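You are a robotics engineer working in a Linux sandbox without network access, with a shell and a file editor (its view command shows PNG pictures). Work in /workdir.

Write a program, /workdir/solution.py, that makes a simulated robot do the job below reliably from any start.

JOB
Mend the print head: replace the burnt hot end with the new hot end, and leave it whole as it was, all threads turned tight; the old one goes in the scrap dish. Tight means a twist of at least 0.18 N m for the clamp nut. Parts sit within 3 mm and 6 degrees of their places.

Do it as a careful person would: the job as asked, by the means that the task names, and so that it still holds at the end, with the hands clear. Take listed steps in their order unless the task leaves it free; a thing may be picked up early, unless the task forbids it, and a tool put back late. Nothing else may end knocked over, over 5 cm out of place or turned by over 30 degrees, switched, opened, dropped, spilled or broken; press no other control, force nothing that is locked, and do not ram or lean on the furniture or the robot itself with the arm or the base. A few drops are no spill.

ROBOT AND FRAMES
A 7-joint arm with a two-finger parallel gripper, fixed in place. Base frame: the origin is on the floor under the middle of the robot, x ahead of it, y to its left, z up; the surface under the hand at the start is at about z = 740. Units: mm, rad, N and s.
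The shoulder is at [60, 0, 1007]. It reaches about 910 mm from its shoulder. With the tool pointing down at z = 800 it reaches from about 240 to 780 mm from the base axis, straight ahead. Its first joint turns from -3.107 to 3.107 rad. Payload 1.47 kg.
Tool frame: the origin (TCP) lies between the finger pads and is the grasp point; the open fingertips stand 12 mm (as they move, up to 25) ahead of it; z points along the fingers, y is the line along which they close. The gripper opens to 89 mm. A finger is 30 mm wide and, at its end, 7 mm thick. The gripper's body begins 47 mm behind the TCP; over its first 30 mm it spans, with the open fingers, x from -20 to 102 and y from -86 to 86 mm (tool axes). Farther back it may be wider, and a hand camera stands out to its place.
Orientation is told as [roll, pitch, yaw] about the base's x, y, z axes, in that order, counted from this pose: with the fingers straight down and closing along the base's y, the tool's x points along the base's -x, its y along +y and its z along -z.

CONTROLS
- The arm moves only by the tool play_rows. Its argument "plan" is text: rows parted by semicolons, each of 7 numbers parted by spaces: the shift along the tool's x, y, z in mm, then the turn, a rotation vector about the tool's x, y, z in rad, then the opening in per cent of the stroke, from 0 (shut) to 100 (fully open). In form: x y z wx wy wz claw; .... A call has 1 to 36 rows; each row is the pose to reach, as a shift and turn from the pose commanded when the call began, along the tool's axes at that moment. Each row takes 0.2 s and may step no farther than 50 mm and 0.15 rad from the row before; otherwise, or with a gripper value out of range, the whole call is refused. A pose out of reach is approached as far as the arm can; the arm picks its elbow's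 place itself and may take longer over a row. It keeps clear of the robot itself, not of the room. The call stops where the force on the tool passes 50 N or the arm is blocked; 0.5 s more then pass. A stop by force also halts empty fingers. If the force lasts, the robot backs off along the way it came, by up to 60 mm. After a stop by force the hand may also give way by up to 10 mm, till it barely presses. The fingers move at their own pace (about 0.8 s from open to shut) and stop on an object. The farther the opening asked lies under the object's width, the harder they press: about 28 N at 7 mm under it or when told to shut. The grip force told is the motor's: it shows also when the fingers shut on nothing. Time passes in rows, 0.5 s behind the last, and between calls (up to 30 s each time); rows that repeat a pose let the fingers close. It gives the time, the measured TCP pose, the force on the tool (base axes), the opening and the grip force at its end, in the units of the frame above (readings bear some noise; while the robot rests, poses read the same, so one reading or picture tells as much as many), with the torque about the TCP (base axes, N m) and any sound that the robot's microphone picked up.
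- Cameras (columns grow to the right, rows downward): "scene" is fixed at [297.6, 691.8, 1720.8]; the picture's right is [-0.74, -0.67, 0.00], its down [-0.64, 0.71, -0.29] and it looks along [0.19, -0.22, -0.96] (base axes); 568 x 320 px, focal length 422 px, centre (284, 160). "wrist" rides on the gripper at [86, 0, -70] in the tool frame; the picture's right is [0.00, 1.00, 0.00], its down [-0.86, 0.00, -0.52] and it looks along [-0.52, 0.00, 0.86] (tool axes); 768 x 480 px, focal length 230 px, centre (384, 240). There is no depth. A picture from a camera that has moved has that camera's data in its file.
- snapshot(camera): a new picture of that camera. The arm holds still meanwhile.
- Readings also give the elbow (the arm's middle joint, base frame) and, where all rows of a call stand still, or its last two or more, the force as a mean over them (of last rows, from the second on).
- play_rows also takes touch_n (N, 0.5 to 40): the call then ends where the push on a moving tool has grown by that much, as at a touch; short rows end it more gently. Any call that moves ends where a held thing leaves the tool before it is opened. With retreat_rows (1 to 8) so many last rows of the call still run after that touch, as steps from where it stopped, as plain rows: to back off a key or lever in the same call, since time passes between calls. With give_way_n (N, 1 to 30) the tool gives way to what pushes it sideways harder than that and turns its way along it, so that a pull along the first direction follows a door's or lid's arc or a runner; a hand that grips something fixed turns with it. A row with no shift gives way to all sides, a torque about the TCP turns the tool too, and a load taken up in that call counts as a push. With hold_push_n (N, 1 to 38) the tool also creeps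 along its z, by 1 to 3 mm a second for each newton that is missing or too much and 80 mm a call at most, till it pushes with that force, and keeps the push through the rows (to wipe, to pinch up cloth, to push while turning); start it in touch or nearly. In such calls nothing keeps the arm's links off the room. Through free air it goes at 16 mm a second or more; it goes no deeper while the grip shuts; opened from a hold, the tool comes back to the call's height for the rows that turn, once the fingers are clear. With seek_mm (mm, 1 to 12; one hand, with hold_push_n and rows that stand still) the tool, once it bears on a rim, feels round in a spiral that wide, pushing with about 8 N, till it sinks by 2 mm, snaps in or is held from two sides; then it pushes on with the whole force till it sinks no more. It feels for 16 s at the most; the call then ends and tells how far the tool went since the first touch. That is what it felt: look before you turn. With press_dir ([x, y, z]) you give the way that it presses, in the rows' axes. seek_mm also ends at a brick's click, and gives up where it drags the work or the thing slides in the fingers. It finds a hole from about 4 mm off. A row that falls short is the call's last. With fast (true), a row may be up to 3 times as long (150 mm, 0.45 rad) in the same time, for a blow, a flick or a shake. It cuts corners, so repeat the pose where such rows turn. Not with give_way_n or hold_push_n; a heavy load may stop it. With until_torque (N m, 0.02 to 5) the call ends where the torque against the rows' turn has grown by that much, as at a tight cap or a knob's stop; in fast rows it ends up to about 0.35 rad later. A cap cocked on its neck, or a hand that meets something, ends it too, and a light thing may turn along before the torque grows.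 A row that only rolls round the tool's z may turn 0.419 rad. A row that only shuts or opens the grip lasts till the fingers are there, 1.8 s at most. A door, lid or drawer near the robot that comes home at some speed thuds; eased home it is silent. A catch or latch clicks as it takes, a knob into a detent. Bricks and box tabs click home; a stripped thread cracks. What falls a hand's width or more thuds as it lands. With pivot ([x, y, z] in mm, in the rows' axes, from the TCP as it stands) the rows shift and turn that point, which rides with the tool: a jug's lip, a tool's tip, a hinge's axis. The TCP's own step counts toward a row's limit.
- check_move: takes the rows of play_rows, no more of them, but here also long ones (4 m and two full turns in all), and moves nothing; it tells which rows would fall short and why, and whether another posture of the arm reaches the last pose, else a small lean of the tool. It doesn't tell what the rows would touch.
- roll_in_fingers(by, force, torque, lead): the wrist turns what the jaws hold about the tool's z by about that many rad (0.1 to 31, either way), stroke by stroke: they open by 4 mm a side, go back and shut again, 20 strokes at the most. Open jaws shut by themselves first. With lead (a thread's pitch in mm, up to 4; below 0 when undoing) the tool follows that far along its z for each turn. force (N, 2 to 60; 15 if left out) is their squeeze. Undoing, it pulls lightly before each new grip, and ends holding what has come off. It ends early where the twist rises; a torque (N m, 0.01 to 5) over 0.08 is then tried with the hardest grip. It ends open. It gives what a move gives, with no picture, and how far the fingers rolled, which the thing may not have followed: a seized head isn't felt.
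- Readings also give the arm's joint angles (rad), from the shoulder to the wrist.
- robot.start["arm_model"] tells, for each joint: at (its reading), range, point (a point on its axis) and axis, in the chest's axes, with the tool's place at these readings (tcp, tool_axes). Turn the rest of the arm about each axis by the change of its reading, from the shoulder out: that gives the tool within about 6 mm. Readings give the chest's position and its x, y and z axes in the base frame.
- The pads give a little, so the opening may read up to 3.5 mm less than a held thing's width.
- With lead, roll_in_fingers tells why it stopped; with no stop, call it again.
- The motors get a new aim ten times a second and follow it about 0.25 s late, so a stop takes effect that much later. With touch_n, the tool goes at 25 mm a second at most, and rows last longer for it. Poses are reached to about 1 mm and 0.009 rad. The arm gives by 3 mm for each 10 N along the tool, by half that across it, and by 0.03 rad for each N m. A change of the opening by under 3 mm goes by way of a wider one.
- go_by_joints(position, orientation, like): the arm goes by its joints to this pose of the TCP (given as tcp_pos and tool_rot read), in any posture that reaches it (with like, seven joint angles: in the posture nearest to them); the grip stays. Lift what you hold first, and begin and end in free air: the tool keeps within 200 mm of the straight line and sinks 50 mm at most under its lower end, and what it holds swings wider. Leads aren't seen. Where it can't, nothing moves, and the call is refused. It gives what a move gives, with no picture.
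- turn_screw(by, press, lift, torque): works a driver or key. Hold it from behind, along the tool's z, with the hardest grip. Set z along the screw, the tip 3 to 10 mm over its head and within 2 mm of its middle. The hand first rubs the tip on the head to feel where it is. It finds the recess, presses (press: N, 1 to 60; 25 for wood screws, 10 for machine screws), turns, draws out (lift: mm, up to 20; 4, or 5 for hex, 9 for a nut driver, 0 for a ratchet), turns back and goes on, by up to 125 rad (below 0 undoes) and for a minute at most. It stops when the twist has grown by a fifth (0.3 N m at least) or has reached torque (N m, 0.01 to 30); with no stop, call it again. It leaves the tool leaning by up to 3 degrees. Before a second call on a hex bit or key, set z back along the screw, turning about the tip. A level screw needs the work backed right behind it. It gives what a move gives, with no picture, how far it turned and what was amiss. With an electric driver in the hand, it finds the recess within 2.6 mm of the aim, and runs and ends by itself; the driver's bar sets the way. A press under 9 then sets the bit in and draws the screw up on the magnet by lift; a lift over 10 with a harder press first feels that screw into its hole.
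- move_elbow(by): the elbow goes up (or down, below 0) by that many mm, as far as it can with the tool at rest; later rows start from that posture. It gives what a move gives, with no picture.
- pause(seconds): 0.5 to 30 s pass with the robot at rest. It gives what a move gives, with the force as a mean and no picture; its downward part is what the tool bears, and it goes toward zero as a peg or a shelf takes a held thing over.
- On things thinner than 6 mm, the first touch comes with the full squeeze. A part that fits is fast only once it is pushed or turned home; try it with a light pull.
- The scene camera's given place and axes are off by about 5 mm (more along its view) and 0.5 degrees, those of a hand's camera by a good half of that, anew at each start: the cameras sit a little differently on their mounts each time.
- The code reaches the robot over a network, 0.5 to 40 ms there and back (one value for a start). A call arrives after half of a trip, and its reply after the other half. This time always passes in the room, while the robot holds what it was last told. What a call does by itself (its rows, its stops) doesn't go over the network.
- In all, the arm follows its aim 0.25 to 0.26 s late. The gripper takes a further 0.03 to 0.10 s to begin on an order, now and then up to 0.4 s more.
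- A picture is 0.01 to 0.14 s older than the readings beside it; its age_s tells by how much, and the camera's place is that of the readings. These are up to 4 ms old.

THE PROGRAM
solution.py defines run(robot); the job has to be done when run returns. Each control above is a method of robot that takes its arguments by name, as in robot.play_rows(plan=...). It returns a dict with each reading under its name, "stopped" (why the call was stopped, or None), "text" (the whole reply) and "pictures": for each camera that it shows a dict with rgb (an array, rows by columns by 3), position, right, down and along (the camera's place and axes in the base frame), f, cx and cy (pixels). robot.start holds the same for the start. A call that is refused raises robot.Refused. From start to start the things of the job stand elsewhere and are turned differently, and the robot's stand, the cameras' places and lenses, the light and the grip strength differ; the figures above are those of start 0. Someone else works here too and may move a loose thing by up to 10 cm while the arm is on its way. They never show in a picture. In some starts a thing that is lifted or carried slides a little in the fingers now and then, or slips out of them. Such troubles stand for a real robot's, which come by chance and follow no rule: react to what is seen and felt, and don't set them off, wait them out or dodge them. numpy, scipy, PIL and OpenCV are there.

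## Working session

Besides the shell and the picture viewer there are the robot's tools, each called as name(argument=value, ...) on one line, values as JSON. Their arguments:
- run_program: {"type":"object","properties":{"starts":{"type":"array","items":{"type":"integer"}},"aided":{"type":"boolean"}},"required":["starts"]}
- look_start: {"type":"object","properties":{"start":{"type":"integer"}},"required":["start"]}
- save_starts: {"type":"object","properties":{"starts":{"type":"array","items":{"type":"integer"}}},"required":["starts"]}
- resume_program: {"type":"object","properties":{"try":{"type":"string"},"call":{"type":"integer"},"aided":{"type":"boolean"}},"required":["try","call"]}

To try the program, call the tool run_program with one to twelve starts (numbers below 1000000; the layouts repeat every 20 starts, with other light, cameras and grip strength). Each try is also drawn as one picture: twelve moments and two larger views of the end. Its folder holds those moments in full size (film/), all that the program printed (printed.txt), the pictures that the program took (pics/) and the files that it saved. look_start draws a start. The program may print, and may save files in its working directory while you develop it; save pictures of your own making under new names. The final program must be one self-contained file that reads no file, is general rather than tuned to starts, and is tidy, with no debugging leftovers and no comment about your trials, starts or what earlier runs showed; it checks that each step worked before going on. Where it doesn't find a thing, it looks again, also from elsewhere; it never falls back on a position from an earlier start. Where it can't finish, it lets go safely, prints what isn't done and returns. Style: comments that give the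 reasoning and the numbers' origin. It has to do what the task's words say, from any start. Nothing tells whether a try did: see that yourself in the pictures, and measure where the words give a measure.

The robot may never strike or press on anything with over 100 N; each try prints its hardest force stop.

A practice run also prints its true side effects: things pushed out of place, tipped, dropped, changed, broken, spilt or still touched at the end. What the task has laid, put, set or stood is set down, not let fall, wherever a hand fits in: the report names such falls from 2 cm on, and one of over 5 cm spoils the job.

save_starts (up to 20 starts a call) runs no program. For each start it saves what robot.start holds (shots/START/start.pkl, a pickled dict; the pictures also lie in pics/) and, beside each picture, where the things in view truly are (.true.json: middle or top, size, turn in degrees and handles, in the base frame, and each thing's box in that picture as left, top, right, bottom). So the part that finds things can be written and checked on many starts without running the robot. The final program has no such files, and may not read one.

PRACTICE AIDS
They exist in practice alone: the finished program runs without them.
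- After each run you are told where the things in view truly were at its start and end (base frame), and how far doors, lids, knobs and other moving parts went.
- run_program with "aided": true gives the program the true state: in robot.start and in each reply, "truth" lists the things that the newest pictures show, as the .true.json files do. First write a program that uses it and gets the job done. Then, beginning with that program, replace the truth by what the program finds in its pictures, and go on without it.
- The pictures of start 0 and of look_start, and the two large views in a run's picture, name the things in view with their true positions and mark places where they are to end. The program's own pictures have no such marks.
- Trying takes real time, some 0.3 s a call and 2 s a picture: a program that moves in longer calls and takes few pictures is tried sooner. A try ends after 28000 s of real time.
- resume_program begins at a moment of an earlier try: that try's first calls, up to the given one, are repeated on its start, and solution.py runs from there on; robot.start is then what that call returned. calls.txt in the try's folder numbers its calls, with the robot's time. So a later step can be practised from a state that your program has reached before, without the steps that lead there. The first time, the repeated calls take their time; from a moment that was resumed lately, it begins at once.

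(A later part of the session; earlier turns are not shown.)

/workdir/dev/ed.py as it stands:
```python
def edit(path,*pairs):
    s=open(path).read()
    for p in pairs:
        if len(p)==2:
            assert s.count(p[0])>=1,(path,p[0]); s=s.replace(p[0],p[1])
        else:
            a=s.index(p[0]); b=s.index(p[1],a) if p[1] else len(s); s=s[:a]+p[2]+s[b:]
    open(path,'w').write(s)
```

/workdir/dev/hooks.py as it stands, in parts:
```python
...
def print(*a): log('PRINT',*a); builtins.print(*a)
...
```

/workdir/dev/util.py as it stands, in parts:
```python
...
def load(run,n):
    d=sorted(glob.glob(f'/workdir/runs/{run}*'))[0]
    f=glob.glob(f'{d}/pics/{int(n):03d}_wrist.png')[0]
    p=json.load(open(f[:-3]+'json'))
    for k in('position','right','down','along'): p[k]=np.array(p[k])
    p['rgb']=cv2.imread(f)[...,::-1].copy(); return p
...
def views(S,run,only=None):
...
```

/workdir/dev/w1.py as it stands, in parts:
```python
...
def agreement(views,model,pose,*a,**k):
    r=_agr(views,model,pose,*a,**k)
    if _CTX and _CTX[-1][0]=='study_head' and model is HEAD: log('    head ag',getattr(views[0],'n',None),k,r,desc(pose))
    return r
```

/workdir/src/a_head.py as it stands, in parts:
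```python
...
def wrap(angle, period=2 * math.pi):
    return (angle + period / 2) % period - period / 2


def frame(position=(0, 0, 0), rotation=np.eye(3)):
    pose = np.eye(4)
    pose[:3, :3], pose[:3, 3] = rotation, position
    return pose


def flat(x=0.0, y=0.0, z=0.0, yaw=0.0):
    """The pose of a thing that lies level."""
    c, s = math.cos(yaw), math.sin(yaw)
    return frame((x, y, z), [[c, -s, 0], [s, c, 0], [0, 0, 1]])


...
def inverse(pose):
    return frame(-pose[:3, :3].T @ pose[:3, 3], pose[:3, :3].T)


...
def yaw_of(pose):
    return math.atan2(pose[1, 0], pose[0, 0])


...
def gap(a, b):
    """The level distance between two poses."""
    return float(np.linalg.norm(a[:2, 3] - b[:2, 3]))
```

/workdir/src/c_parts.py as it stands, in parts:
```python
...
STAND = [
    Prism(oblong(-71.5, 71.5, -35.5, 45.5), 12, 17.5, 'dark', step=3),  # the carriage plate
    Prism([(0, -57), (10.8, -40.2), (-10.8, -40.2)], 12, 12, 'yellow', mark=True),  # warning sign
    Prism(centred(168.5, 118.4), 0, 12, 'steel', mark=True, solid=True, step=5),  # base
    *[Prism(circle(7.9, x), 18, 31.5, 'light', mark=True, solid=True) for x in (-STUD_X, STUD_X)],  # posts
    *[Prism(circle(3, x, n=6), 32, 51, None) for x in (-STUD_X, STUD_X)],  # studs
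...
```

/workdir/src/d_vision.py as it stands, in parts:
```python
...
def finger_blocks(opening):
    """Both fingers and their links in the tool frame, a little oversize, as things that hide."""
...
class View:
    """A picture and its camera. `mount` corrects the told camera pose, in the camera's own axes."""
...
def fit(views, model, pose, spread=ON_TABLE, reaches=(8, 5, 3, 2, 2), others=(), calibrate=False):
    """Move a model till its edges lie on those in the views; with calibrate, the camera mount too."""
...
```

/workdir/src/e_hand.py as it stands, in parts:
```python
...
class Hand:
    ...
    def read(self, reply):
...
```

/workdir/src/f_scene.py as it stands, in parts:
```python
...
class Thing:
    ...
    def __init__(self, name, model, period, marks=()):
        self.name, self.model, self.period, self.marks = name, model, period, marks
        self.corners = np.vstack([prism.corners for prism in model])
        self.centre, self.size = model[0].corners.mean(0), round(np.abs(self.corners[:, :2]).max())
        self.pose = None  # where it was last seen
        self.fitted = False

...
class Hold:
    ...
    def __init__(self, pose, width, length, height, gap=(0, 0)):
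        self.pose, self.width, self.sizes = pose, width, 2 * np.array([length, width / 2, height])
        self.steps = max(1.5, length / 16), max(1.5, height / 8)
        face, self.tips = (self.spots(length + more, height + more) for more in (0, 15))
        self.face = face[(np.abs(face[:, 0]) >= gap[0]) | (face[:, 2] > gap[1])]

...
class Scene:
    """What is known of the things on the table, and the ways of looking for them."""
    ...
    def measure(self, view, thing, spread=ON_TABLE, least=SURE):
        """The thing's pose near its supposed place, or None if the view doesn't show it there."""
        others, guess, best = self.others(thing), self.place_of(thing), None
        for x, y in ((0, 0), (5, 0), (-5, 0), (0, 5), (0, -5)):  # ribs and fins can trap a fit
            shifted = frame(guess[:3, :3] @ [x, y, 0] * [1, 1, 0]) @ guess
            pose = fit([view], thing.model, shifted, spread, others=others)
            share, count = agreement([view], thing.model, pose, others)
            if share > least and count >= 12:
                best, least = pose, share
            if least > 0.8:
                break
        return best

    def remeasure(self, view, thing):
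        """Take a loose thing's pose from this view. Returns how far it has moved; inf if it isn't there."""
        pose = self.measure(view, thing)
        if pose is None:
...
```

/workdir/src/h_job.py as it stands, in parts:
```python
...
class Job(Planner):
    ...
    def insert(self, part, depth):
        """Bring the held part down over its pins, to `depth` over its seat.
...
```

View /tmp/m.png

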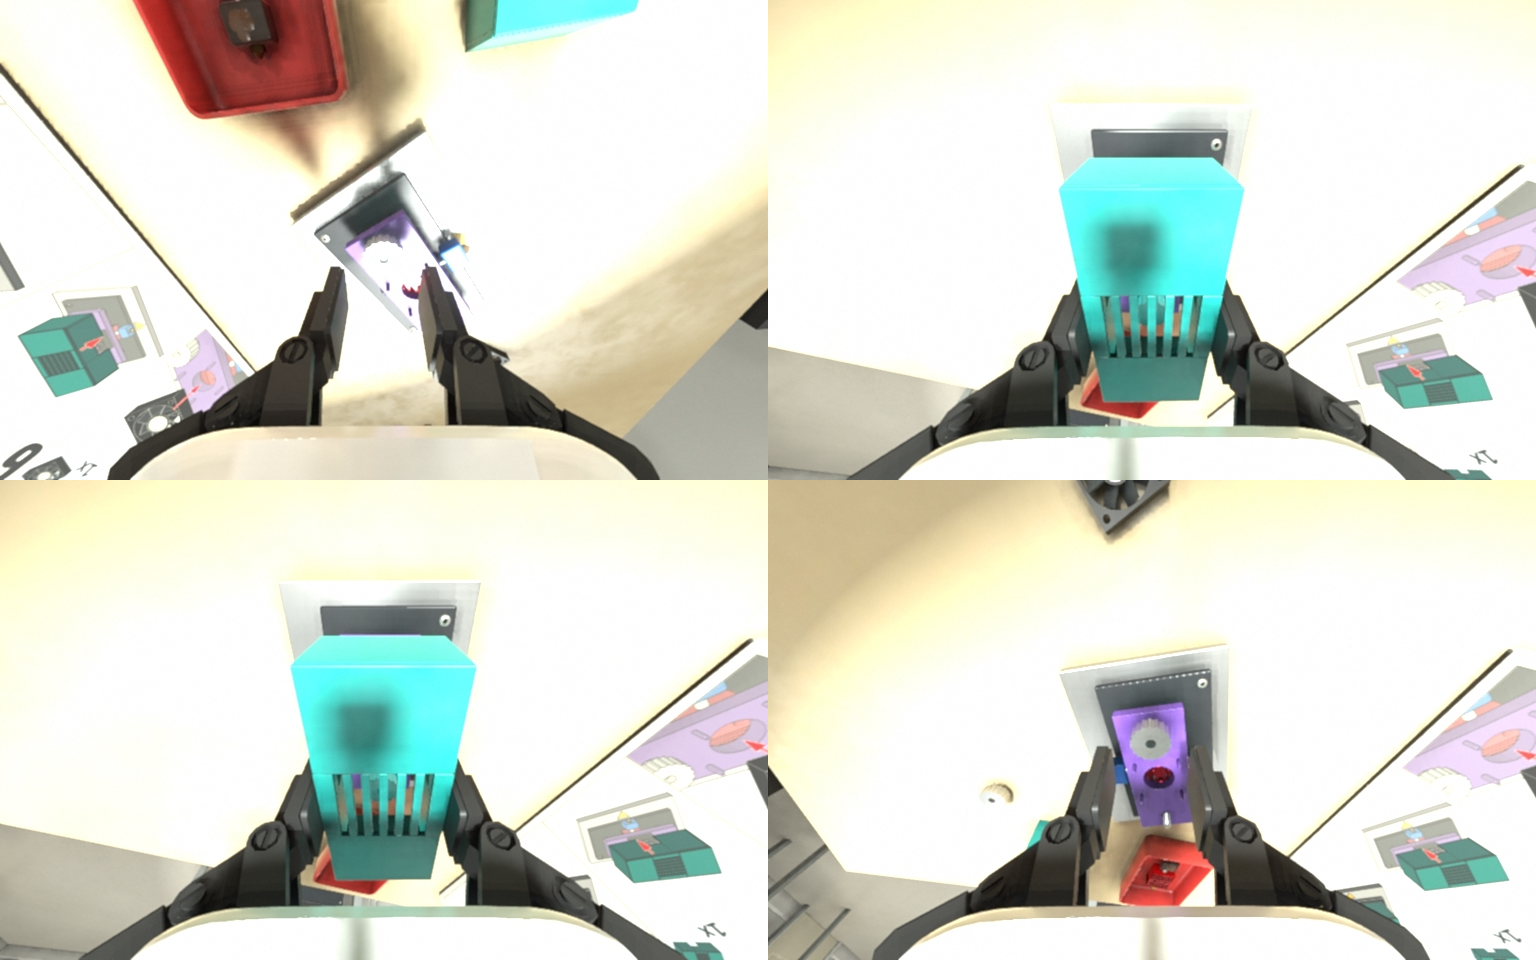

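save_starts(starts=[60000,60001,60002,60003,60004,60005,60006,60007,60008,60009,60010,60011,60012,60013,60014,60015,60016,60017,60018,60019])

```text
shots/60000: start.pkl, pics/000_scene.true.json, pics/000_wrist.true.json
shots/60001: start.pkl, pics/000_scene.true.json, pics/000_wrist.true.json
shots/60002: start.pkl, pics/000_scene.true.json, pics/000_wrist.true.json
shots/60003: start.pkl, pics/000_scene.true.json, pics/000_wrist.true.json
shots/60004: start.pkl, pics/000_scene.true.json, pics/000_wrist.true.json
shots/60005: start.pkl, pics/000_scene.true.json, pics/000_wrist.true.json
shots/60006: start.pkl, pics/000_scene.true.json, pics/000_wrist.true.json
shots/60007: start.pkl, pics/000_scene.true.json, pics/000_wrist.true.json
shots/60008: start.pkl, pics/000_scene.true.json, pics/000_wrist.true.json
shots/60009: start.pkl, pics/000_scene.true.json, pics/000_wrist.true.json
shots/60010: start.pkl, pics/000_scene.true.json, pics/000_wrist.true.json
shots/60011: start.pkl, pics/000_scene.true.json, pics/000_wrist.true.json
shots/60012: start.pkl, pics/000_scene.true.json, pics/000_wrist.true.json
shots/60013: start.pkl, pics/000_scene.true.json, pics/000_wrist.true.json
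shots/60014: start.pkl, pics/000_scene.true.json, pics/000_wrist.true.json
shots/60015: start.pkl, pics/000_scene.true.json, pics/000_wrist.true.json
shots/60016: start.pkl, pics/000_scene.true.json, pics/000_wrist.true.json
shots/60017: start.pkl, pics/000_scene.true.json, pics/000_wrist.true.json
shots/60018: start.pkl, pics/000_scene.true.json, pics/000_wrist.true.json
shots/60019: start.pkl, pics/000_scene.true.json, pics/000_wrist.true.json
```

save_starts(starts=[60020,60021,60022,60023,60024,60025,60026,60027,60028,60029,60030,60031,60032,60033,60034,60035,60036,60037,60038,60039])

```text
shots/60020: start.pkl, pics/000_scene.true.json, pics/000_wrist.true.json
shots/60021: start.pkl, pics/000_scene.true.json, pics/000_wrist.true.json
shots/60022: start.pkl, pics/000_scene.true.json, pics/000_wrist.true.json
shots/60023: start.pkl, pics/000_scene.true.json, pics/000_wrist.true.json
shots/60024: start.pkl, pics/000_scene.true.json, pics/000_wrist.true.json
shots/60025: start.pkl, pics/000_scene.true.json, pics/000_wrist.true.json
shots/60026: start.pkl, pics/000_scene.true.json, pics/000_wrist.true.json
shots/60027: start.pkl, pics/000_scene.true.json, pics/000_wrist.true.json
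shots/60028: start.pkl, pics/000_scene.true.json, pics/000_wrist.true.json
shots/60029: start.pkl, pics/000_scene.true.json, pics/000_wrist.true.json
shots/60030: start.pkl, pics/000_scene.true.json, pics/000_wrist.true.json
shots/60031: start.pkl, pics/000_scene.true.json, pics/000_wrist.true.json
shots/60032: start.pkl, pics/000_scene.true.json, pics/000_wrist.true.json
shots/60033: start.pkl, pics/000_scene.true.json, pics/000_wrist.true.json
shots/60034: start.pkl, pics/000_scene.true.json, pics/000_wrist.true.json
shots/60035: start.pkl, pics/000_scene.true.json, pics/000_wrist.true.json
shots/60036: start.pkl, pics/000_scene.true.json, pics/000_wrist.true.json
shots/60037: start.pkl, pics/000_scene.true.json, pics/000_wrist.true.json
shots/60038: start.pkl, pics/000_scene.true.json, pics/000_wrist.true.json
shots/60039: start.pkl, pics/000_scene.true.json, pics/000_wrist.true.json
```

save_starts(starts=[60040,60041,60042,60043,60044,60045,60046,60047,60048,60049,60050,60051,60052,60053,60054,60055,60056,60057,60058,60059])

```text
shots/60040: start.pkl, pics/000_scene.true.json, pics/000_wrist.true.json
shots/60041: start.pkl, pics/000_scene.true.json, pics/000_wrist.true.json
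shots/60042: start.pkl, pics/000_scene.true.json, pics/000_wrist.true.json
shots/60043: start.pkl, pics/000_scene.true.json, pics/000_wrist.true.json
shots/60044: start.pkl, pics/000_scene.true.json, pics/000_wrist.true.json
shots/60045: start.pkl, pics/000_scene.true.json, pics/000_wrist.true.json
shots/60046: start.pkl, pics/000_scene.true.json, pics/000_wrist.true.json
shots/60047: start.pkl, pics/000_scene.true.json, pics/000_wrist.true.json
shots/60048: start.pkl, pics/000_scene.true.json, pics/000_wrist.true.json
shots/60049: start.pkl, pics/000_scene.true.json, pics/000_wrist.true.json
shots/60050: start.pkl, pics/000_scene.true.json, pics/000_wrist.true.json
shots/60051: start.pkl, pics/000_scene.true.json, pics/000_wrist.true.json
shots/60052: start.pkl, pics/000_scene.true.json, pics/000_wrist.true.json
shots/60053: start.pkl, pics/000_scene.true.json, pics/000_wrist.true.json
shots/60054: start.pkl, pics/000_scene.true.json, pics/000_wrist.true.json
shots/60055: start.pkl, pics/000_scene.true.json, pics/000_wrist.true.json
shots/60056: start.pkl, pics/000_scene.true.json, pics/000_wrist.true.json
shots/60057: start.pkl, pics/000_scene.true.json, pics/000_wrist.true.json
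shots/60058: start.pkl, pics/000_scene.true.json, pics/000_wrist.true.json
shots/60059: start.pkl, pics/000_scene.true.json, pics/000_wrist.true.json
```

save_starts(starts=[60060,60061,60062,60063,60064,60065,60066,60067,60068,60069,60070,60071,60072,60073,60074,60075,60076,60077,60078,60079])

```text
shots/60060: start.pkl, pics/000_scene.true.json, pics/000_wrist.true.json
shots/60061: start.pkl, pics/000_scene.true.json, pics/000_wrist.true.json
shots/60062: start.pkl, pics/000_scene.true.json, pics/000_wrist.true.json
shots/60063: start.pkl, pics/000_scene.true.json, pics/000_wrist.true.json
shots/60064: start.pkl, pics/000_scene.true.json, pics/000_wrist.true.json
shots/60065: start.pkl, pics/000_scene.true.json, pics/000_wrist.true.json
shots/60066: start.pkl, pics/000_scene.true.json, pics/000_wrist.true.json
shots/60067: start.pkl, pics/000_scene.true.json, pics/000_wrist.true.json
shots/60068: start.pkl, pics/000_scene.true.json, pics/000_wrist.true.json
shots/60069: start.pkl, pics/000_scene.true.json, pics/000_wrist.true.json
shots/60070: start.pkl, pics/000_scene.true.json, pics/000_wrist.true.json
shots/60071: start.pkl, pics/000_scene.true.json, pics/000_wrist.true.json
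shots/60072: start.pkl, pics/000_scene.true.json, pics/000_wrist.true.json
shots/60073: start.pkl, pics/000_scene.true.json, pics/000_wrist.true.json
shots/60074: start.pkl, pics/000_scene.true.json, pics/000_wrist.true.json
shots/60075: start.pkl, pics/000_scene.true.json, pics/000_wrist.true.json
shots/60076: start.pkl, pics/000_scene.true.json, pics/000_wrist.true.json
shots/60077: start.pkl, pics/000_scene.true.json, pics/000_wrist.true.json
shots/60078: start.pkl, pics/000_scene.true.json, pics/000_wrist.true.json
shots/60079: start.pkl, pics/000_scene.true.json, pics/000_wrist.true.json
```

save_starts(starts=[60080,60081,60082,60083,60084,60085,60086,60087,60088,60089,60090,60091,60092,60093,60094,60095,60096,60097,60098,60099])

```text
shots/60080: start.pkl, pics/000_scene.true.json, pics/000_wrist.true.json
shots/60081: start.pkl, pics/000_scene.true.json, pics/000_wrist.true.json
shots/60082: start.pkl, pics/000_scene.true.json, pics/000_wrist.true.json
shots/60083: start.pkl, pics/000_scene.true.json, pics/000_wrist.true.json
shots/60084: start.pkl, pics/000_scene.true.json, pics/000_wrist.true.json
shots/60085: start.pkl, pics/000_scene.true.json, pics/000_wrist.true.json
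shots/60086: start.pkl, pics/000_scene.true.json, pics/000_wrist.true.json
shots/60087: start.pkl, pics/000_scene.true.json, pics/000_wrist.true.json
shots/60088: start.pkl, pics/000_scene.true.json, pics/000_wrist.true.json
shots/60089: start.pkl, pics/000_scene.true.json, pics/000_wrist.true.json
shots/60090: start.pkl, pics/000_scene.true.json, pics/000_wrist.true.json
shots/60091: start.pkl, pics/000_scene.true.json, pics/000_wrist.true.json
shots/60092: start.pkl, pics/000_scene.true.json, pics/000_wrist.true.json
shots/60093: start.pkl, pics/000_scene.true.json, pics/000_wrist.true.json
shots/60094: start.pkl, pics/000_scene.true.json, pics/000_wrist.true.json
shots/60095: start.pkl, pics/000_scene.true.json, pics/000_wrist.true.json
shots/60096: start.pkl, pics/000_scene.true.json, pics/000_wrist.true.json
shots/60097: start.pkl, pics/000_scene.true.json, pics/000_wrist.true.json
shots/60098: start.pkl, pics/000_scene.true.json, pics/000_wrist.true.json
shots/60099: start.pkl, pics/000_scene.true.json, pics/000_wrist.true.json
```

```bash
cd /workdir; cat > dev/expo.py <<'E'
import glob,cv2,numpy as np,re,json
rows=[]
for d in glob.glob('shots/6*')+glob.glob('runs/0[3-9]*'):
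    try: m=cv2.imread(d+'/pics/000_wrist.png')[:400].astype(float)
    except Exception: continue
    c=m[20:300,200:570]
    g=c.mean(2)
    lap=cv2.Laplacian(g,cv2.CV_64F)
    rows.append((d.split('/')[1],(c.min(2)>235).mean(),np.median(g),np.median(np.abs(lap)),np.percentile(np.abs(lap),99.5),np.median(c[...,2])/np.median(c[...,0])))
print(len(rows))
for k,name,rev in((1,'sat',1),(2,'dark',0),(3,'grain',1),(4,'blur',0),(5,'warm',1),(5,'cold',0)):
    s=sorted(rows,key=lambda r:r[k],reverse=bool(rev))
    print(name,[(r[0],round(float(r[k]),2)) for r in s[:9]],'median',round(s[len(s)//2][k],2))
E
python3 dev/expo.py
```

```text
166
sat [('040_start53109', 0.64), ('039_start53109', 0.64), ('039_start53116', 0.38), ('60027', 0.16), ('60032', 0.11), ('60040', 0.09), ('60052', 0.09), ('60020', 0.03), ('60060', 0.02)] median 0.0
dark [('038_start2020', 101.67), ('60011', 105.0), ('037_start1007', 105.67), ('034_start1007', 105.67), ('032_start1007', 105.67), ('039_start53108', 108.0), ('60098', 108.67), ('60010', 110.33), ('60092', 110.67)] median 162.0
grain [('039_start53119', 4.0), ('032_start1005', 4.0), ('037_start1005', 4.0), ('60004', 3.33), ('60096', 3.33), ('030_start19', 3.33), ('031_start19', 3.33), ('60014', 3.0), ('60042', 3.0)] median 2.33
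blur [('60034', 18.0), ('038_start1014', 21.67), ('035_start1008', 25.0), ('032_start1008', 25.0), ('036_start1008', 25.0), ('034_start1008', 25.0), ('60006', 26.0), ('60079', 26.33), ('60010', 26.67)] median 82.67
warm [('60011', 1.63), ('60083', 1.63), ('035_start1008', 1.62), ('032_start1008', 1.62), ('036_start1008', 1.62), ('034_start1008', 1.62), ('030_start16', 1.61), ('031_start16', 1.61), ('038_start2023', 1.58)] median 1.32
cold [('60081', 1.0), ('60033', 1.0), ('040_start53109', 1.01), ('039_start53109', 1.01), ('60086', 1.03), ('60032', 1.05), ('60030', 1.06), ('038_start2020', 1.06), ('60029', 1.07)] median 1.32[ WARN:0@5.784] global loadsave.cpp:275 findDecoder imread_('runs/033_start1011/pics/000_wrist.png'): can't open/read file: check file path/integrity
```

```bash
cd /workdir; cat dev/lib.py | head -50; ls runs | tail -40 | tr '\n' ' '; ls runs/*/views.pkl | wc -l
```

```text
import numpy as np, cv2, math, builtins
_LOG=open('log.txt','w')
def print(*a): builtins.print(*a,file=_LOG,flush=True)
from scipy.spatial.transform import Rotation as Rot
R0 = np.diag([-1.0, 1.0, -1.0])
def rot_of(rpy): return Rot.from_euler('xyz', rpy).as_matrix() @ R0
def rpy_of(R): return Rot.from_matrix(R @ R0).as_euler('xyz')
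def down(yaw, pitch=0.0, roll=0.0): return rot_of([roll, pitch, yaw])
class Arm:
    def __init__(s, robot):
        s.r = robot; s.take(robot.start); s.claw = 100.0 if s.last['opening']>85 else 0.0
    def take(s, rep):
        s.last = rep
        if 'tcp_pos' in rep:
            s.p = np.array(rep['tcp_pos'], float); s.R = rot_of(rep['tool_rot'])
        return rep
    def rows(s, p, R, claw, step=45, astep=0.14):
        d = s.R.T @ (np.array(p, float) - s.p); w = Rot.from_matrix(s.R.T @ R).as_rotvec()
        n = max(1, math.ceil(np.linalg.norm(d)/step), math.ceil(np.linalg.norm(w)/astep))
        return [list(d*k/n)+list(w*k/n)+[claw] for k in range(1, n+1)]
    def play(s, rows, **kw):
        plan = '; '.join(' '.join(f'{v:.4f}' for v in r) for r in rows)
        s.claw = rows[-1][6]
        return s.take(s.r.play_rows(plan=plan, **kw))
    def move(s, p, R=None, claw=None, step=45, astep=0.14, hold=0, **kw):
        R = s.R if R is None else R; claw = s.claw if claw is None else claw
        while True:
            rows = s.rows(p, R, claw, step, astep)
            if len(rows)+hold <= 36: return s.play(rows+[rows[-1]]*hold, **kw)
            rep = s.play(rows[:30], **kw)
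            if rep['stopped']: return rep
    def grip(s, claw, n=1):
        return s.play([[0]*6+[claw]]*n)
    def snap(s, cam='wrist'):
        return s.r.snapshot(camera=cam)
    def log(s, tag=''):
        l = s.last
        print(tag, 't', l.get('t'), 'p', l.get('tcp_pos'), 'rot', l.get('tool_rot'), 'F', l.get('contact_force'), 'T', l.get('ft_torque'), 'open', l.get('opening'), 'gf', l.get('grasp_force'), 'stop', l.get('stopped'), l.get('heard',''))
def truth(rep, name):
    for t in rep.get('truth', []):
        if t['name'] == name: return t
def wrap(a): return (a+math.pi)%(2*math.pi)-math.pi
def like(p,yaw):
    az=math.atan2(p[1],p[0]-60); return [az,0.2,0,1.5,0,1.3,wrap(az-yaw-math.pi)]
def goj(a,p,yaw):
    return a.take(a.r.go_by_joints(position=[float(v) for v in p],orientation=[0.0,0.0,float(wrap(yaw))],like=like(p,yaw)))
def fine(a,p,R,claw=None,n=3,tol=0.25):
    for i in range(n):
        a.move(p,R,claw,step=20,hold=1)
        if np.linalg.norm(a.p-p)<tol: break
034_start1003 034_start1007 034_start1008 035_start1001 035_start1003 035_start1008 036_start1001 036_start1003 036_start1008 037_start1000 037_start1001 037_start1002 037_start1004 037_start1005 037_start1007 038_start1012 038_start1013 038_start1014 038_start1015 038_start1016 038_start1017 038_start1018 038_start1019 038_start2020 038_start2021 038_start2022 038_start2023 039_start53104 039_start53106 039_start53107 039_start53108 039_start53109 039_start53110 039_start53111 039_start53113 039_start53114 039_start53116 039_start53117 039_start53119 040_start53109 107
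```

```bash
cd /workdir; cat > dev/w2.py <<'E'
# stand measured in the views taken while a part is held over it: whole model vs plate alone
import glob,pickle,sys
exec(''.join(open(f).read() for f in sorted(glob.glob('src/*.py'))))
np.set_printoptions(precision=2,suppress=True,linewidth=200)
class R: pass
def scene():
    s=Scene.__new__(Scene); H=globals()['Hand']; globals()['Hand']=lambda r:None
    Scene.__init__(s,None); globals()['Hand']=H; return s
S=scene(); M={t.name:t.model for t in S.things}
def view(d,e):
    v=View.__new__(View); v.rgb=cv2.imread(f'{d}/v{e["n"]:03d}.png')[...,::-1].astype(np.float32); v.told=e['told']; v.pose=v.told@e['mount']; v.f=e['f']; v.centre=e['centre']; v.tool=e['tool']; v.fingers=[(finger_blocks(e['opening']),e['tool'])]; v.last_row=0.87*480; return v
if __name__=='__main__':
  rows=[]
  for d in sys.argv[1:]:
    for e in pickle.load(open(d+'/views.pkl','rb')):
        if not e['ctx'] or e['ctx'][-1][0]!='insert' or not e['held']: continue
        v=view(d,e); o=[(M[n],p) for n,p in e['places'].items() if p is not None and n!='stand']; g=e['places']['stand']
        a=fit([v],STAND,g,others=o); sa=agreement([v],STAND,a,o)
        b=fit([v],STAND[:1],g,others=o); sb=agreement([v],STAND[:1],b,o)
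        s0=agreement([v],STAND[:1],g,o,within=2)
        wrong=[]
        for k in range(8):
            w=frame(flat(yaw=k*0.785+0.3)[:3,0]*(20+5*k))@g@flat(yaw=0.05*(k-4))
            wb=fit([v],STAND[:1],w,others=o); wrong.append(agreement([v],STAND[:1],wb,o)[0] if gap(wb,g)>4 and gap(wb,w)<12 else 0)
        rows.append((d[5:],e['n'],e['held'],sa,sb,s0[0],(inverse(a)@b)[:2,3],math.degrees(wrap(yaw_of(a)-yaw_of(b))),(inverse(g)@b)[:2,3],max(wrong)))
  for r in rows:
    if '53109' in r[0] or r[3][0]<0.65: print(r[0],r[1],r[2],'all %.2f/%d'%r[3],'plate %.2f/%d'%r[4],'asis %.2f'%r[5],r[6],'%.1f'%r[7],r[8],'wrong %.2f'%r[9])
  for h in sorted({r[2] for r in rows}):
    q=[r for r in rows if r[2]==h]
    print(h,len(q),'all',np.percentile([r[3][0] for r in q],[0,10,50]),'plate',np.percentile([r[4][0] for r in q],[0,10,50]),'d',np.percentile([np.linalg.norm(r[6]) for r in q],[50,90,100]),'yaw',np.percentile([abs(r[7]) for r in q],[50,90,100]),'wrong',np.percentile([r[9] for r in q],[50,90,100]))
E
python3 dev/w2.py runs/040_start53109 $(ls -d runs/03[0147]*/views.pkl runs/029*/views.pkl 2>/dev/null | xargs -n1 dirname)
```

```text
040_start53109 130 new hot end all 0.72/243 plate 0.98/118 asis 0.98 [ 0.14 -0.05] -0.1 [ 0.29 -0.06] wrong 0.70
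040_start53109 134 new hot end all 0.67/240 plate 0.96/118 asis 0.97 [ 0.16 -0.04] -0.0 [ 0.16 -0.22] wrong 0.62
040_start53109 150 clamp bar all 0.74/176 plate 1.00/80 asis 0.97 [0.1  0.02] -0.1 [0.6  0.69] wrong 0.52
040_start53109 154 clamp bar all 0.61/173 plate 1.00/79 asis 1.00 [-0.02 -0.07] 0.1 [-0.05 -0.2 ] wrong 0.64
040_start53109 158 clamp bar all 0.66/176 plate 0.90/80 asis 0.89 [0.11 0.12] -0.2 [ 0.   -0.21] wrong 0.55
040_start53109 174 first nut all 0.66/173 plate 1.00/98 asis 1.00 [0.02 0.02] -0.0 [ 0.45 -0.12] wrong 0.76
040_start53109 203 second nut all 0.74/195 plate 0.99/110 asis 0.98 [ 0.02 -0.  ] 0.0 [-0.64  0.21] wrong 0.78
040_start53109 207 second nut all 0.73/200 plate 0.99/113 asis 0.98 [ 0.02 -0.01] 0.0 [ 0.   -0.19] wrong 0.76
040_start53109 252 fan all 0.71/176 plate 1.00/85 asis 1.00 [0.11 0.07] -0.1 [0.23 0.23] wrong 0.53
040_start53109 269 cowl all 0.41/87 plate 0.86/43 asis 0.98 [1.23 2.1 ] -1.9 [1.95 0.44] wrong 0.67
040_start53109 302 cowl all 0.76/87 plate 0.75/44 asis 0.98 [ 0.97 -1.84] 1.7 [ 1.04 -1.64] wrong 0.48
040_start53109 307 cowl all 0.59/86 plate 0.72/43 asis 0.98 [ 0.69 -1.81] 1.7 [ 1.15 -2.  ] wrong 0.47
030_start5 476 cowl all 0.06/126 plate 0.00/50 asis 0.00 [-1.76 15.36] -11.0 [-0.  0.] wrong 0.49
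clamp bar 23 all [0.61 0.75 0.96] plate [0.86 0.9  0.99] d [0.09 0.16 0.18] yaw [0.1  0.13 0.17] wrong [0.55 0.81 0.83]
cowl 38 all [0.06 0.72 0.89] plate [0.   0.93 0.98] d [ 0.19  0.95 15.46] yaw [ 0.06  0.69 10.97] wrong [0.95 1.   1.  ]
fan 15 all [0.71 0.84 0.96] plate [0.99 0.99 1.  ] d [0.06 0.11 0.13] yaw [0.03 0.09 0.14] wrong [0.55 0.64 0.78]
first nut 21 all [0.66 0.83 0.87] plate [0.89 0.96 0.99] d [0.1  0.17 0.38] yaw [0.04 0.11 0.16] wrong [0.46 0.7  0.84]
new hot end 24 all [0.67 0.75 0.9 ] plate [0.84 0.95 0.97] d [0.11 0.18 0.25] yaw [0.04 0.07 0.14] wrong [0.41 0.67 0.71]
second nut 23 all [0.72 0.76 0.95] plate [0.98 0.98 1.  ] d [0.04 0.08 0.19] yaw [0.01 0.05 0.06] wrong [0.75 0.81 0.83]
```

```bash
cd /workdir; python3 - <<'E'
import sys; sys.path.insert(0,'dev')
from ed import edit
edit('src/f_scene.py',
('''            if least > 0.8:
                break
        return best
''','''            if least > 0.8:
                break
        # In strong light the stand's steel base is as white as the table, but its dark plate still shows.
        if best is None and thing is self.stand and agreement([view], STAND[:1], guess, others, 2)[0] > 0.85:
            return guess
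        return best
'''))
E
dev/build.sh
```

```text
(no output)
```

run_program(starts=[60027,60032,60040,60052,60011,60034,60004,60081,60083,60098,60020,60010])

```text
start 60027: the program ran to its end; ended at 689 s after 252 calls; force stops 0; side effects: none; picture: runs/046_start60027/film.png
truly, at the start (base frame, mm): print head stand middle [492.0, 137.0, 765.0], turned -72.0 degrees; new hot end middle [678.0, 94.0, 747.0], turned -160.0 degrees; clamp bar middle [492.0, 137.0, 780.0], turned -72.0 degrees; cooling fan middle [493.0, 137.0, 785.0], turned -72.0 degrees; fan cowl middle [492.0, 137.0, 779.0], turned -72.0 degrees; burnt hot end middle [483.0, 134.0, 765.0], turned -72.0 degrees; dish top [578.0, -90.0, 744.0], turned -64.0 degrees; scrap dish middle [578.0, -90.0, 754.0], turned -64.0 degrees
truly, at the end (base frame, mm): print head stand middle [492.0, 137.0, 765.0], turned -72.0 degrees; new hot end middle [483.0, 134.0, 765.0], turned -72.0 degrees; clamp bar middle [491.0, 137.0, 780.0], turned -72.0 degrees; cooling fan middle [492.0, 137.0, 785.0], turned -72.0 degrees; fan cowl middle [492.0, 137.0, 779.0], turned -72.0 degrees; burnt hot end middle [579.0, -89.0, 751.0], turned 26.0 degrees; dish top [579.0, -90.0, 744.0], turned -64.0 degrees; scrap dish middle [579.0, -90.0, 754.0], turned -64.0 degrees; short spacer middle [495.0, 410.0, 745.0], turned -90.0 degrees; short spacer middle [545.0, 410.0, 745.0], turned -90.0 degrees; long spacer middle [595.0, 410.0, 751.0], turned -90.0 degrees; thumb nut middle [650.0, 410.0, 747.0], turned -90.0 degrees; pillar middle [495.0, 460.0, 757.0], turned -90.0 degrees; pillar middle [545.0, 460.0, 757.0], turned -90.0 degrees; pillar middle [595.0, 460.0,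 757.0], turned -90.0 degrees; print head leaflet middle [855.0, 26.0, 873.0], turned -91.0 degrees
The new hot end is in, the head is whole and tight, and the burnt one is in the scrap dish.

start 60032: the program ran to its end; ended at 722 s after 266 calls; force stops 0; side effects: none; picture: runs/046_start60032/film.png
truly, at the start (base frame, mm): print head stand middle [535.0, 82.0, 765.0], turned -87.0 degrees; new hot end middle [525.0, 384.0, 747.0], turned -84.0 degrees; cooling fan middle [535.0, 82.0, 785.0], turned -87.0 degrees; fan cowl middle [535.0, 82.0, 779.0], turned -87.0 degrees; burnt hot end middle [526.0, 81.0, 765.0], turned -87.0 degrees; dish top [690.0, 41.0, 744.0], turned -95.0 degrees
truly, at the end (base frame, mm): print head stand middle [534.0, 81.0, 765.0], turned -87.0 degrees; new hot end middle [525.0, 81.0, 765.0], turned -87.0 degrees; clamp bar middle [534.0, 81.0, 780.0], turned -88.0 degrees; cooling fan middle [534.0, 81.0, 785.0], turned -87.0 degrees; fan cowl middle [534.0, 81.0, 779.0], turned -88.0 degrees; burnt hot end middle [691.0, 40.0, 751.0], turned 176.0 degrees; dish top [690.0, 41.0, 744.0], turned -95.0 degrees; scrap dish middle [690.0, 41.0, 754.0], turned -95.0 degrees; print head leaflet middle [865.0, 98.0, 873.0], turned -87.0 degrees
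The new hot end is in, the head is whole and tight, and the burnt one is in the scrap dish.

start 60040: the program ran to its end; ended at 742 s after 289 calls; force stops 0; side effects: none; picture: runs/046_start60040/film.png
truly, at the start (base frame, mm): print head stand middle [444.0, 487.0, 765.0], turned -101.0 degrees; new hot end middle [647.0, 585.0, 747.0], turned -164.0 degrees; clamp bar middle [444.0, 487.0, 780.0], turned -101.0 degrees; cooling fan middle [444.0, 487.0, 785.0], turned -101.0 degrees; fan cowl middle [444.0, 487.0, 779.0], turned -101.0 degrees; burnt hot end middle [434.0, 489.0, 765.0], turned -101.0 degrees; dish top [494.0, 288.0, 744.0], turned -131.0 degrees; scrap dish middle [494.0, 288.0, 754.0], turned -131.0 degrees; print head leaflet middle [656.0, 219.0, 873.0], turned -136.0 degrees
truly, at the end (base frame, mm): print head stand middle [443.0, 487.0, 765.0], turned -101.0 degrees; new hot end middle [434.0, 490.0, 765.0], turned -102.0 degrees; clamp bar middle [444.0, 488.0, 780.0], turned -102.0 degrees; cooling fan middle [444.0, 488.0, 785.0], turned -101.0 degrees; fan cowl middle [443.0, 487.0, 779.0], turned -101.0 degrees; burnt hot end middle [495.0, 287.0, 751.0], turned -42.0 degrees; dish top [494.0, 288.0, 744.0], turned -131.0 degrees; scrap dish middle [494.0, 288.0, 754.0], turned -131.0 degrees; print head leaflet middle [656.0, 219.0, 873.0], turned -136.0 degrees; short spacer middle [675.0, 753.0, 745.0], turned -135.0 degrees; short spacer middle [711.0, 718.0, 745.0], turned -135.0 degrees; long spacer middle [746.0, 682.0, 751.0], turned -135.0 degrees; thumb nut middle [785.0, 643.0, 747.0], turned -135.0 degrees; pillar middle [711.0, 788.0, 757.0], turned -135.0 degrees; pillar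 middle [746.0, 753.0, 757.0], turned -135.0 degrees; pillar middle [781.0, 718.0, 757.0], turned -135.0 degrees
The new hot end is in, the head is whole and tight, and the burnt one is in the scrap dish.

start 60052: the program ran to its end; ended at 701 s after 244 calls; force stops 0; side effects: none; picture: runs/046_start60052/film.png
truly, at the start (base frame, mm): print head stand middle [535.0, 82.0, 765.0], turned -87.0 degrees; new hot end middle [525.0, 384.0, 747.0], turned -84.0 degrees; clamp bar middle [535.0, 82.0, 780.0], turned -87.0 degrees; cooling fan middle [535.0, 82.0, 785.0], turned -87.0 degrees; fan cowl middle [535.0, 82.0, 779.0], turned -87.0 degrees; burnt hot end middle [526.0, 81.0, 765.0], turned -87.0 degrees; dish top [690.0, 41.0, 744.0], turned -95.0 degrees
truly, at the end (base frame, mm): print head stand middle [534.0, 82.0, 765.0], turned -87.0 degrees; new hot end middle [525.0, 82.0, 765.0], turned -88.0 degrees; clamp bar middle [534.0, 82.0, 780.0], turned -87.0 degrees; cooling fan middle [535.0, 82.0, 785.0], turned -88.0 degrees; fan cowl middle [534.0, 82.0, 779.0], turned -87.0 degrees; burnt hot end middle [691.0, 39.0, 751.0], turned 175.0 degrees; dish top [690.0, 41.0, 744.0], turned -95.0 degrees; scrap dish middle [690.0, 41.0, 754.0], turned -95.0 degrees; print head leaflet middle [865.0, 98.0, 873.0], turned -87.0 degrees
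The new hot end is in, the head is whole and tight, and the burnt one is in the scrap dish.

start 60011: the program ran to its end; ended at 659 s after 246 calls; force stops 0; side effects: none; picture: runs/046_start60011/film.png
truly, at the start (base frame, mm): print head stand middle [475.0, 117.0, 765.0], turned -80.0 degrees; new hot end middle [622.0, 103.0, 747.0], turned -86.0 degrees; cooling fan middle [475.0, 117.0, 785.0], turned -80.0 degrees; fan cowl middle [475.0, 117.0, 779.0], turned -80.0 degrees; burnt hot end middle [465.0, 115.0, 765.0], turned -80.0 degrees; dish top [685.0, -12.0, 744.0], turned -75.0 degrees; pillar middle [495.0, 460.0, 757.0], turned -90.0 degrees; short spacer middle [495.0, 410.0, 745.0], turned -90.0 degrees; pillar middle [545.0, 460.0, 757.0], turned -90.0 degrees; short spacer middle [545.0, 410.0, 745.0], turned -90.0 degrees
truly, at the end (base frame, mm): print head stand middle [474.0, 116.0, 765.0], turned -80.0 degrees; new hot end middle [464.0, 115.0, 765.0], turned -80.0 degrees; clamp bar middle [473.0, 117.0, 780.0], turned -80.0 degrees; cooling fan middle [474.0, 116.0, 785.0], turned -80.0 degrees; fan cowl middle [474.0, 116.0, 779.0], turned -80.0 degrees; burnt hot end middle [685.0, -13.0, 751.0], turned -165.0 degrees; dish top [685.0, -12.0, 744.0], turned -75.0 degrees; scrap dish middle [685.0, -12.0, 754.0], turned -75.0 degrees; short spacer middle [495.0, 410.0, 745.0], turned -90.0 degrees; short spacer middle [545.0, 410.0, 745.0], turned -90.0 degrees; long spacer middle [595.0, 410.0, 751.0], turned -90.0 degrees; pillar middle [495.0, 460.0, 757.0], turned -90.0 degrees; thumb nut middle [650.0, 410.0, 747.0], turned -90.0 degrees; pillar middle [545.0, 460.0, 757.0], turned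 -90.0 degrees; pillar middle [595.0, 460.0, 757.0], turned -90.0 degrees; pillar middle [645.0, 460.0, 757.0], turned -90.0 degrees
The new hot end is in, the head is whole and tight, and the burnt one is in the scrap dish.

start 60034: the program ran to its end; ended at 707 s after 261 calls; force stops 0; side effects: none; picture: runs/046_start60034/film.png
truly, at the start (base frame, mm): print head stand middle [611.0, 337.0, 765.0], turned -143.0 degrees; new hot end middle [671.0, 179.0, 747.0], turned 92.0 degrees; cooling fan middle [611.0, 337.0, 785.0], turned -143.0 degrees; fan cowl middle [611.0, 337.0, 779.0], turned -143.0 degrees; burnt hot end middle [605.0, 345.0, 765.0], turned -143.0 degrees; dish top [648.0, 26.0, 744.0], turned -108.0 degrees; pillar middle [545.0, 610.0, 757.0], turned -90.0 degrees; pillar middle [595.0, 610.0, 757.0], turned -90.0 degrees; long spacer middle [645.0, 560.0, 751.0], turned -90.0 degrees
truly, at the end (base frame, mm): print head stand middle [611.0, 337.0, 765.0], turned -144.0 degrees; new hot end middle [605.0, 345.0, 765.0], turned -143.0 degrees; clamp bar middle [611.0, 337.0, 780.0], turned -144.0 degrees; cooling fan middle [611.0, 337.0, 785.0], turned -144.0 degrees; fan cowl middle [611.0, 337.0, 779.0], turned -143.0 degrees; burnt hot end middle [651.0, 26.0, 751.0], turned -17.0 degrees; dish top [648.0, 26.0, 744.0], turned -108.0 degrees; long spacer middle [645.0, 560.0, 751.0], turned -90.0 degrees; short spacer middle [595.0, 560.0, 745.0], turned -90.0 degrees; short spacer middle [545.0, 560.0, 745.0], turned -90.0 degrees; thumb nut middle [700.0, 560.0, 747.0], turned -90.0 degrees; pillar middle [595.0, 610.0, 757.0], turned -90.0 degrees; pillar middle [545.0, 610.0, 757.0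], turned -90.0 degrees; pillar middle [695.0, 610.0, 757.0], turned -90.0 degrees; thumb nut middle [750.0, 605.0, 747.0], turned -90.0 degrees; scrap dish middle [648.0, 26.0, 754.0], turned -108.0 degrees
Trying again: the new hot end slipped out of the fingers.
The new hot end is in, the head is whole and tight, and the burnt one is in the scrap dish.

start 60004: the program ran to its end; ended at 803 s after 288 calls; force stops 0; side effects: none; picture: runs/046_start60004/film.png
truly, at the start (base frame, mm): print head stand middle [463.0, 393.0, 765.0], turned -56.0 degrees; new hot end middle [507.0, 563.0, 747.0], turned 129.0 degrees; cooling fan middle [463.0, 393.0, 785.0], turned -56.0 degrees; fan cowl middle [463.0, 393.0, 779.0], turned -56.0 degrees; burnt hot end middle [455.0, 387.0, 765.0], turned -56.0 degrees; dish top [651.0, 273.0, 744.0], turned -70.0 degrees
truly, at the end (base frame, mm): print head stand middle [462.0, 392.0, 765.0], turned -56.0 degrees; new hot end middle [454.0, 386.0, 765.0], turned -56.0 degrees; clamp bar middle [462.0, 391.0, 780.0], turned -56.0 degrees; cooling fan middle [462.0, 392.0, 785.0], turned -56.0 degrees; fan cowl middle [462.0, 392.0, 779.0], turned -55.0 degrees; burnt hot end middle [650.0, 272.0, 751.0], turned -160.0 degrees; dish top [651.0, 273.0, 744.0], turned -70.0 degrees; scrap dish middle [651.0, 273.0, 754.0], turned -70.0 degrees; print head leaflet middle [870.0, 370.0, 873.0], turned -87.0 degrees; short spacer middle [495.0, 760.0, 745.0], turned -90.0 degrees; short spacer middle [545.0, 760.0, 745.0], turned -90.0 degrees; long spacer middle [595.0, 760.0, 751.0], turned -90.0 degrees
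Trying again: the cowl slipped out of the fingers.
The new hot end is in, the head is whole and tight, and the burnt one is in the scrap dish.

start 60081: the program ran to its end; ended at 678 s after 260 calls; force stops 0; side effects: none; picture: runs/046_start60081/film.png
truly, at the start (base frame, mm): print head stand middle [527.0, 13.0, 765.0], turned -126.0 degrees; new hot end middle [529.0, 304.0, 747.0], turned -122.0 degrees; clamp bar middle [527.0, 13.0, 780.0], turned -126.0 degrees; cooling fan middle [527.0, 13.0, 785.0], turned -126.0 degrees; fan cowl middle [527.0, 13.0, 779.0], turned -126.0 degrees; burnt hot end middle [519.0, 19.0, 765.0], turned -126.0 degrees; dish top [687.0, -32.0, 744.0], turned -87.0 degrees; scrap dish middle [687.0, -32.0, 754.0], turned -87.0 degrees
truly, at the end (base frame, mm): print head stand middle [526.0, 13.0, 765.0], turned -126.0 degrees; new hot end middle [518.0, 18.0, 765.0], turned -126.0 degrees; clamp bar middle [525.0, 13.0, 780.0], turned -126.0 degrees; cooling fan middle [524.0, 13.0, 785.0], turned -126.0 degrees; fan cowl middle [526.0, 13.0, 779.0], turned -126.0 degrees; burnt hot end middle [686.0, -32.0, 751.0], turned -177.0 degrees; dish top [687.0, -32.0, 744.0], turned -87.0 degrees; scrap dish middle [687.0, -32.0, 754.0], turned -87.0 degrees; print head leaflet middle [855.0, 56.0, 873.0], turned -89.0 degrees
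The new hot end is in, the head is whole and tight, and the burnt one is in the scrap dish.

start 60083: the program ran to its end; ended at 690 s after 266 calls; force stops 0; side effects: none; picture: runs/046_start60083/film.png
truly, at the start (base frame, mm): print head stand middle [636.0, 58.0, 765.0], turned -98.0 degrees; new hot end middle [464.0, -37.0, 747.0], turned -103.0 degrees; cooling fan middle [636.0, 58.0, 785.0], turned -98.0 degrees; fan cowl middle [636.0, 58.0, 779.0], turned -98.0 degrees; burnt hot end middle [626.0, 59.0, 765.0], turned -98.0 degrees; dish top [570.0, -187.0, 744.0], turned -102.0 degrees; short spacer middle [495.0, 360.0, 745.0], turned -90.0 degrees; pillar middle [495.0, 410.0, 757.0], turned -90.0 degrees; short spacer middle [545.0, 360.0, 745.0], turned -90.0 degrees; pillar middle [545.0, 410.0, 757.0], turned -90.0 degrees; long spacer middle [595.0, 360.0, 751.0], turned -90.0 degrees; pillar middle [595.0, 410.0, 757.0], turned -90.0 degrees; thumb nut middle [650.0, 360.0, 747.0], turned -90.0 degrees; pillar middle [645.0, 410.0, 757.0], turned -90.0 degrees; gearbox base middle [565.0, 585.0, 773.0], turned -90.0 degrees
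truly, at the end (base frame, mm): print head stand middle [636.0, 58.0, 765.0], turned -98.0 degrees; new hot end middle [626.0, 59.0, 765.0], turned -97.0 degrees; clamp bar middle [636.0, 58.0, 780.0], turned -97.0 degrees; cooling fan middle [636.0, 58.0, 785.0], turned -98.0 degrees; fan cowl middle [636.0, 58.0, 779.0], turned -97.0 degrees; burnt hot end middle [572.0, -186.0, 751.0], turned -12.0 degrees; dish top [570.0, -187.0, 744.0], turned -102.0 degrees; print head leaflet middle [873.0, -35.0, 873.0], turned -91.0 degrees; scrap dish middle [570.0, -187.0, 754.0], turned -102.0 degrees; thumb nut middle [650.0, 360.0, 747.0], turned -90.0 degrees; long spacer middle [595.0, 360.0, 751.0], turned -90.0 degrees; pillar middle [645.0, 410.0, 757.0], turned -90.0 degrees; pillar middle [595.0, 410.0, 757.0], turned -90.0 degrees; thumb nut middle [700.0, 405.0, 747.0], turned -90.0 degrees; pillar middle [545.0, 410.0, 757.0], turned -90.0 degrees; pillar middle [495.0, 410.0, 757.0], turned -90.0 degrees
Trying again: the new hot end slipped out of the fingers.
The new hot end is in, the head is whole and tight, and the burnt one is in the scrap dish.

start 60098: the program ran to its end; ended at 716 s after 259 calls; force stops 0; side effects: none; picture: runs/046_start60098/film.png
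truly, at the start (base frame, mm): print head stand middle [662.0, 206.0, 765.0], turned -109.0 degrees; new hot end middle [483.0, 164.0, 747.0], turned 154.0 degrees; clamp bar middle [662.0, 206.0, 780.0], turned -109.0 degrees; cooling fan middle [662.0, 206.0, 785.0], turned -109.0 degrees; fan cowl middle [662.0, 206.0, 779.0], turned -109.0 degrees; burnt hot end middle [653.0, 209.0, 765.0], turned -109.0 degrees; dish top [676.0, -100.0, 744.0], turned -122.0 degrees; short spacer middle [495.0, 460.0, 745.0], turned -90.0 degrees; short spacer middle [545.0, 460.0, 745.0], turned -90.0 degrees; pillar middle [495.0, 510.0, 757.0], turned -90.0 degrees; pillar middle [545.0, 510.0, 757.0], turned -90.0 degrees; long spacer middle [595.0, 460.0, 751.0], turned -90.0 degrees; pillar middle [595.0, 510.0, 757.0], turned -90.0 degrees; thumb nut middle [650.0, 460.0, 747.0], turned -90.0 degrees; pillar middle [645.0, 510.0, 757.0], turned -90.0 degrees; thumb nut middle [700.0, 505.0, 747.0], turned -90.0 degrees
truly, at the end (base frame, mm): print head stand middle [661.0, 206.0, 765.0], turned -109.0 degrees; new hot end middle [652.0, 210.0, 765.0], turned -109.0 degrees; clamp bar middle [661.0, 207.0, 780.0], turned -109.0 degrees; cooling fan middle [661.0, 207.0, 785.0], turned -109.0 degrees; fan cowl middle [661.0, 206.0, 779.0], turned -109.0 degrees; burnt hot end middle [677.0, -99.0, 751.0], turned -32.0 degrees; dish top [676.0, -100.0, 744.0], turned -122.0 degrees; print head leaflet middle [870.0, 83.0, 873.0], turned -91.0 degrees; thumb nut middle [650.0, 460.0, 747.0], turned -90.0 degrees; long spacer middle [595.0, 460.0, 751.0], turned -90.0 degrees; short spacer middle [545.0, 460.0, 745.0], turned -90.0 degrees; pillar middle [645.0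, 510.0, 757.0], turned -90.0 degrees; thumb nut middle [700.0, 505.0, 747.0], turned -90.0 degrees; short spacer middle [495.0, 460.0, 745.0], turned -90.0 degrees; pillar middle [595.0, 510.0, 757.0], turned -90.0 degrees; scrap dish middle [676.0, -100.0, 754.0], turned -122.0 degrees
The new hot end is in, the head is whole and tight, and the burnt one is in the scrap dish.

start 60020: the program ran to its end; ended at 664 s after 273 calls; force stops 0; side effects: none; picture: runs/046_start60020/film.png
truly, at the start (base frame, mm): print head stand middle [444.0, 488.0, 765.0], turned -101.0 degrees; new hot end middle [647.0, 585.0, 747.0], turned -164.0 degrees; clamp bar middle [444.0, 488.0, 780.0], turned -101.0 degrees; cooling fan middle [444.0, 488.0, 785.0], turned -101.0 degrees; fan cowl middle [444.0, 488.0, 779.0], turned -101.0 degrees; burnt hot end middle [434.0, 489.0, 765.0], turned -101.0 degrees; dish top [494.0, 288.0, 744.0], turned -131.0 degrees; scrap dish middle [494.0, 288.0, 754.0], turned -131.0 degrees; print head leaflet middle [656.0, 219.0, 873.0], turned -136.0 degrees
truly, at the end (base frame, mm): print head stand middle [443.0, 487.0, 765.0], turned -101.0 degrees; new hot end middle [434.0, 489.0, 765.0], turned -101.0 degrees; clamp bar middle [442.0, 488.0, 780.0], turned -101.0 degrees; cooling fan middle [443.0, 487.0, 785.0], turned -101.0 degrees; fan cowl middle [443.0, 487.0, 779.0], turned -101.0 degrees; burnt hot end middle [495.0, 288.0, 751.0], turned -41.0 degrees; dish top [494.0, 288.0, 744.0], turned -131.0 degrees; scrap dish middle [494.0, 288.0, 754.0], turned -131.0 degrees; print head leaflet middle [656.0, 219.0, 873.0], turned -136.0 degrees; short spacer middle [675.0, 753.0,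 745.0], turned -135.0 degrees; short spacer middle [711.0, 718.0, 745.0], turned -135.0 degrees; long spacer middle [746.0, 683.0, 751.0], turned -135.0 degrees; thumb nut middle [785.0, 644.0, 747.0], turned -135.0 degrees; pillar middle [710.0, 789.0, 757.0], turned -135.0 degrees; pillar middle [746.0, 753.0, 757.0], turned -135.0 degrees; pillar middle [781.0, 718.0, 757.0], turned -135.0 degrees
The new hot end is in, the head is whole and tight, and the burnt one is in the scrap dish.

start 60010: the program ran to its end; ended at 791 s after 266 calls; force stops 0; side effects: none; picture: runs/046_start60010/film.png
truly, at the start (base frame, mm): print head stand middle [570.0, 192.0, 765.0], turned -73.0 degrees; new hot end middle [768.0, 405.0, 747.0], turned -34.0 degrees; cooling fan middle [570.0, 192.0, 785.0], turned -73.0 degrees; fan cowl middle [570.0, 192.0, 779.0], turned -73.0 degrees; burnt hot end middle [561.0, 189.0, 765.0], turned -73.0 degrees; dish top [724.0, 49.0, 744.0], turned -93.0 degrees; short spacer middle [545.0, 510.0, 745.0], turned -90.0 degrees; pillar middle [545.0, 560.0, 757.0], turned -90.0 degrees; short spacer middle [595.0, 510.0, 745.0], turned -90.0 degrees; pillar middle [595.0, 560.0, 757.0], turned -90.0 degrees; long spacer middle [645.0, 510.0, 751.0], turned -90.0 degrees
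truly, at the end (base frame, mm): print head stand middle [569.0, 192.0, 765.0], turned -73.0 degrees; new hot end middle [560.0, 189.0, 765.0], turned -73.0 degrees; clamp bar middle [568.0, 192.0, 780.0], turned -73.0 degrees; cooling fan middle [569.0, 192.0, 785.0], turned -73.0 degrees; fan cowl middle [569.0, 192.0, 779.0], turned -74.0 degrees; burnt hot end middle [725.0, 48.0, 751.0], turned 177.0 degrees; dish top [724.0, 49.0, 744.0], turned -93.0 degrees; scrap dish middle [724.0, 49.0, 754.0], turned -93.0 degrees; print head leaflet middle [905.0, 103.0, 873.0], turned -90.0 degrees; short spacer middle [545.0, 510.0, 745.0], turned -90.0 degrees; short spacer middle [595.0, 510.0, 745.0], turned -90.0 degrees; long spacer middle [645.0, 510.0, 751.0], turned -90.0 degrees; thumb nut middle [700.0, 510.0, 747.0], turned -90.0 degrees; pillar middle [545.0, 560.0, 757.0], turned -90.0 degrees; pillar middle [595.0, 560.0, 757.0], turned -90.0 degrees; pillar middle [645.0, 560.0, 757.0], turned -90.0 degrees
The new hot end is in, the head is whole and tight, and the burnt one is in the scrap dish.
```

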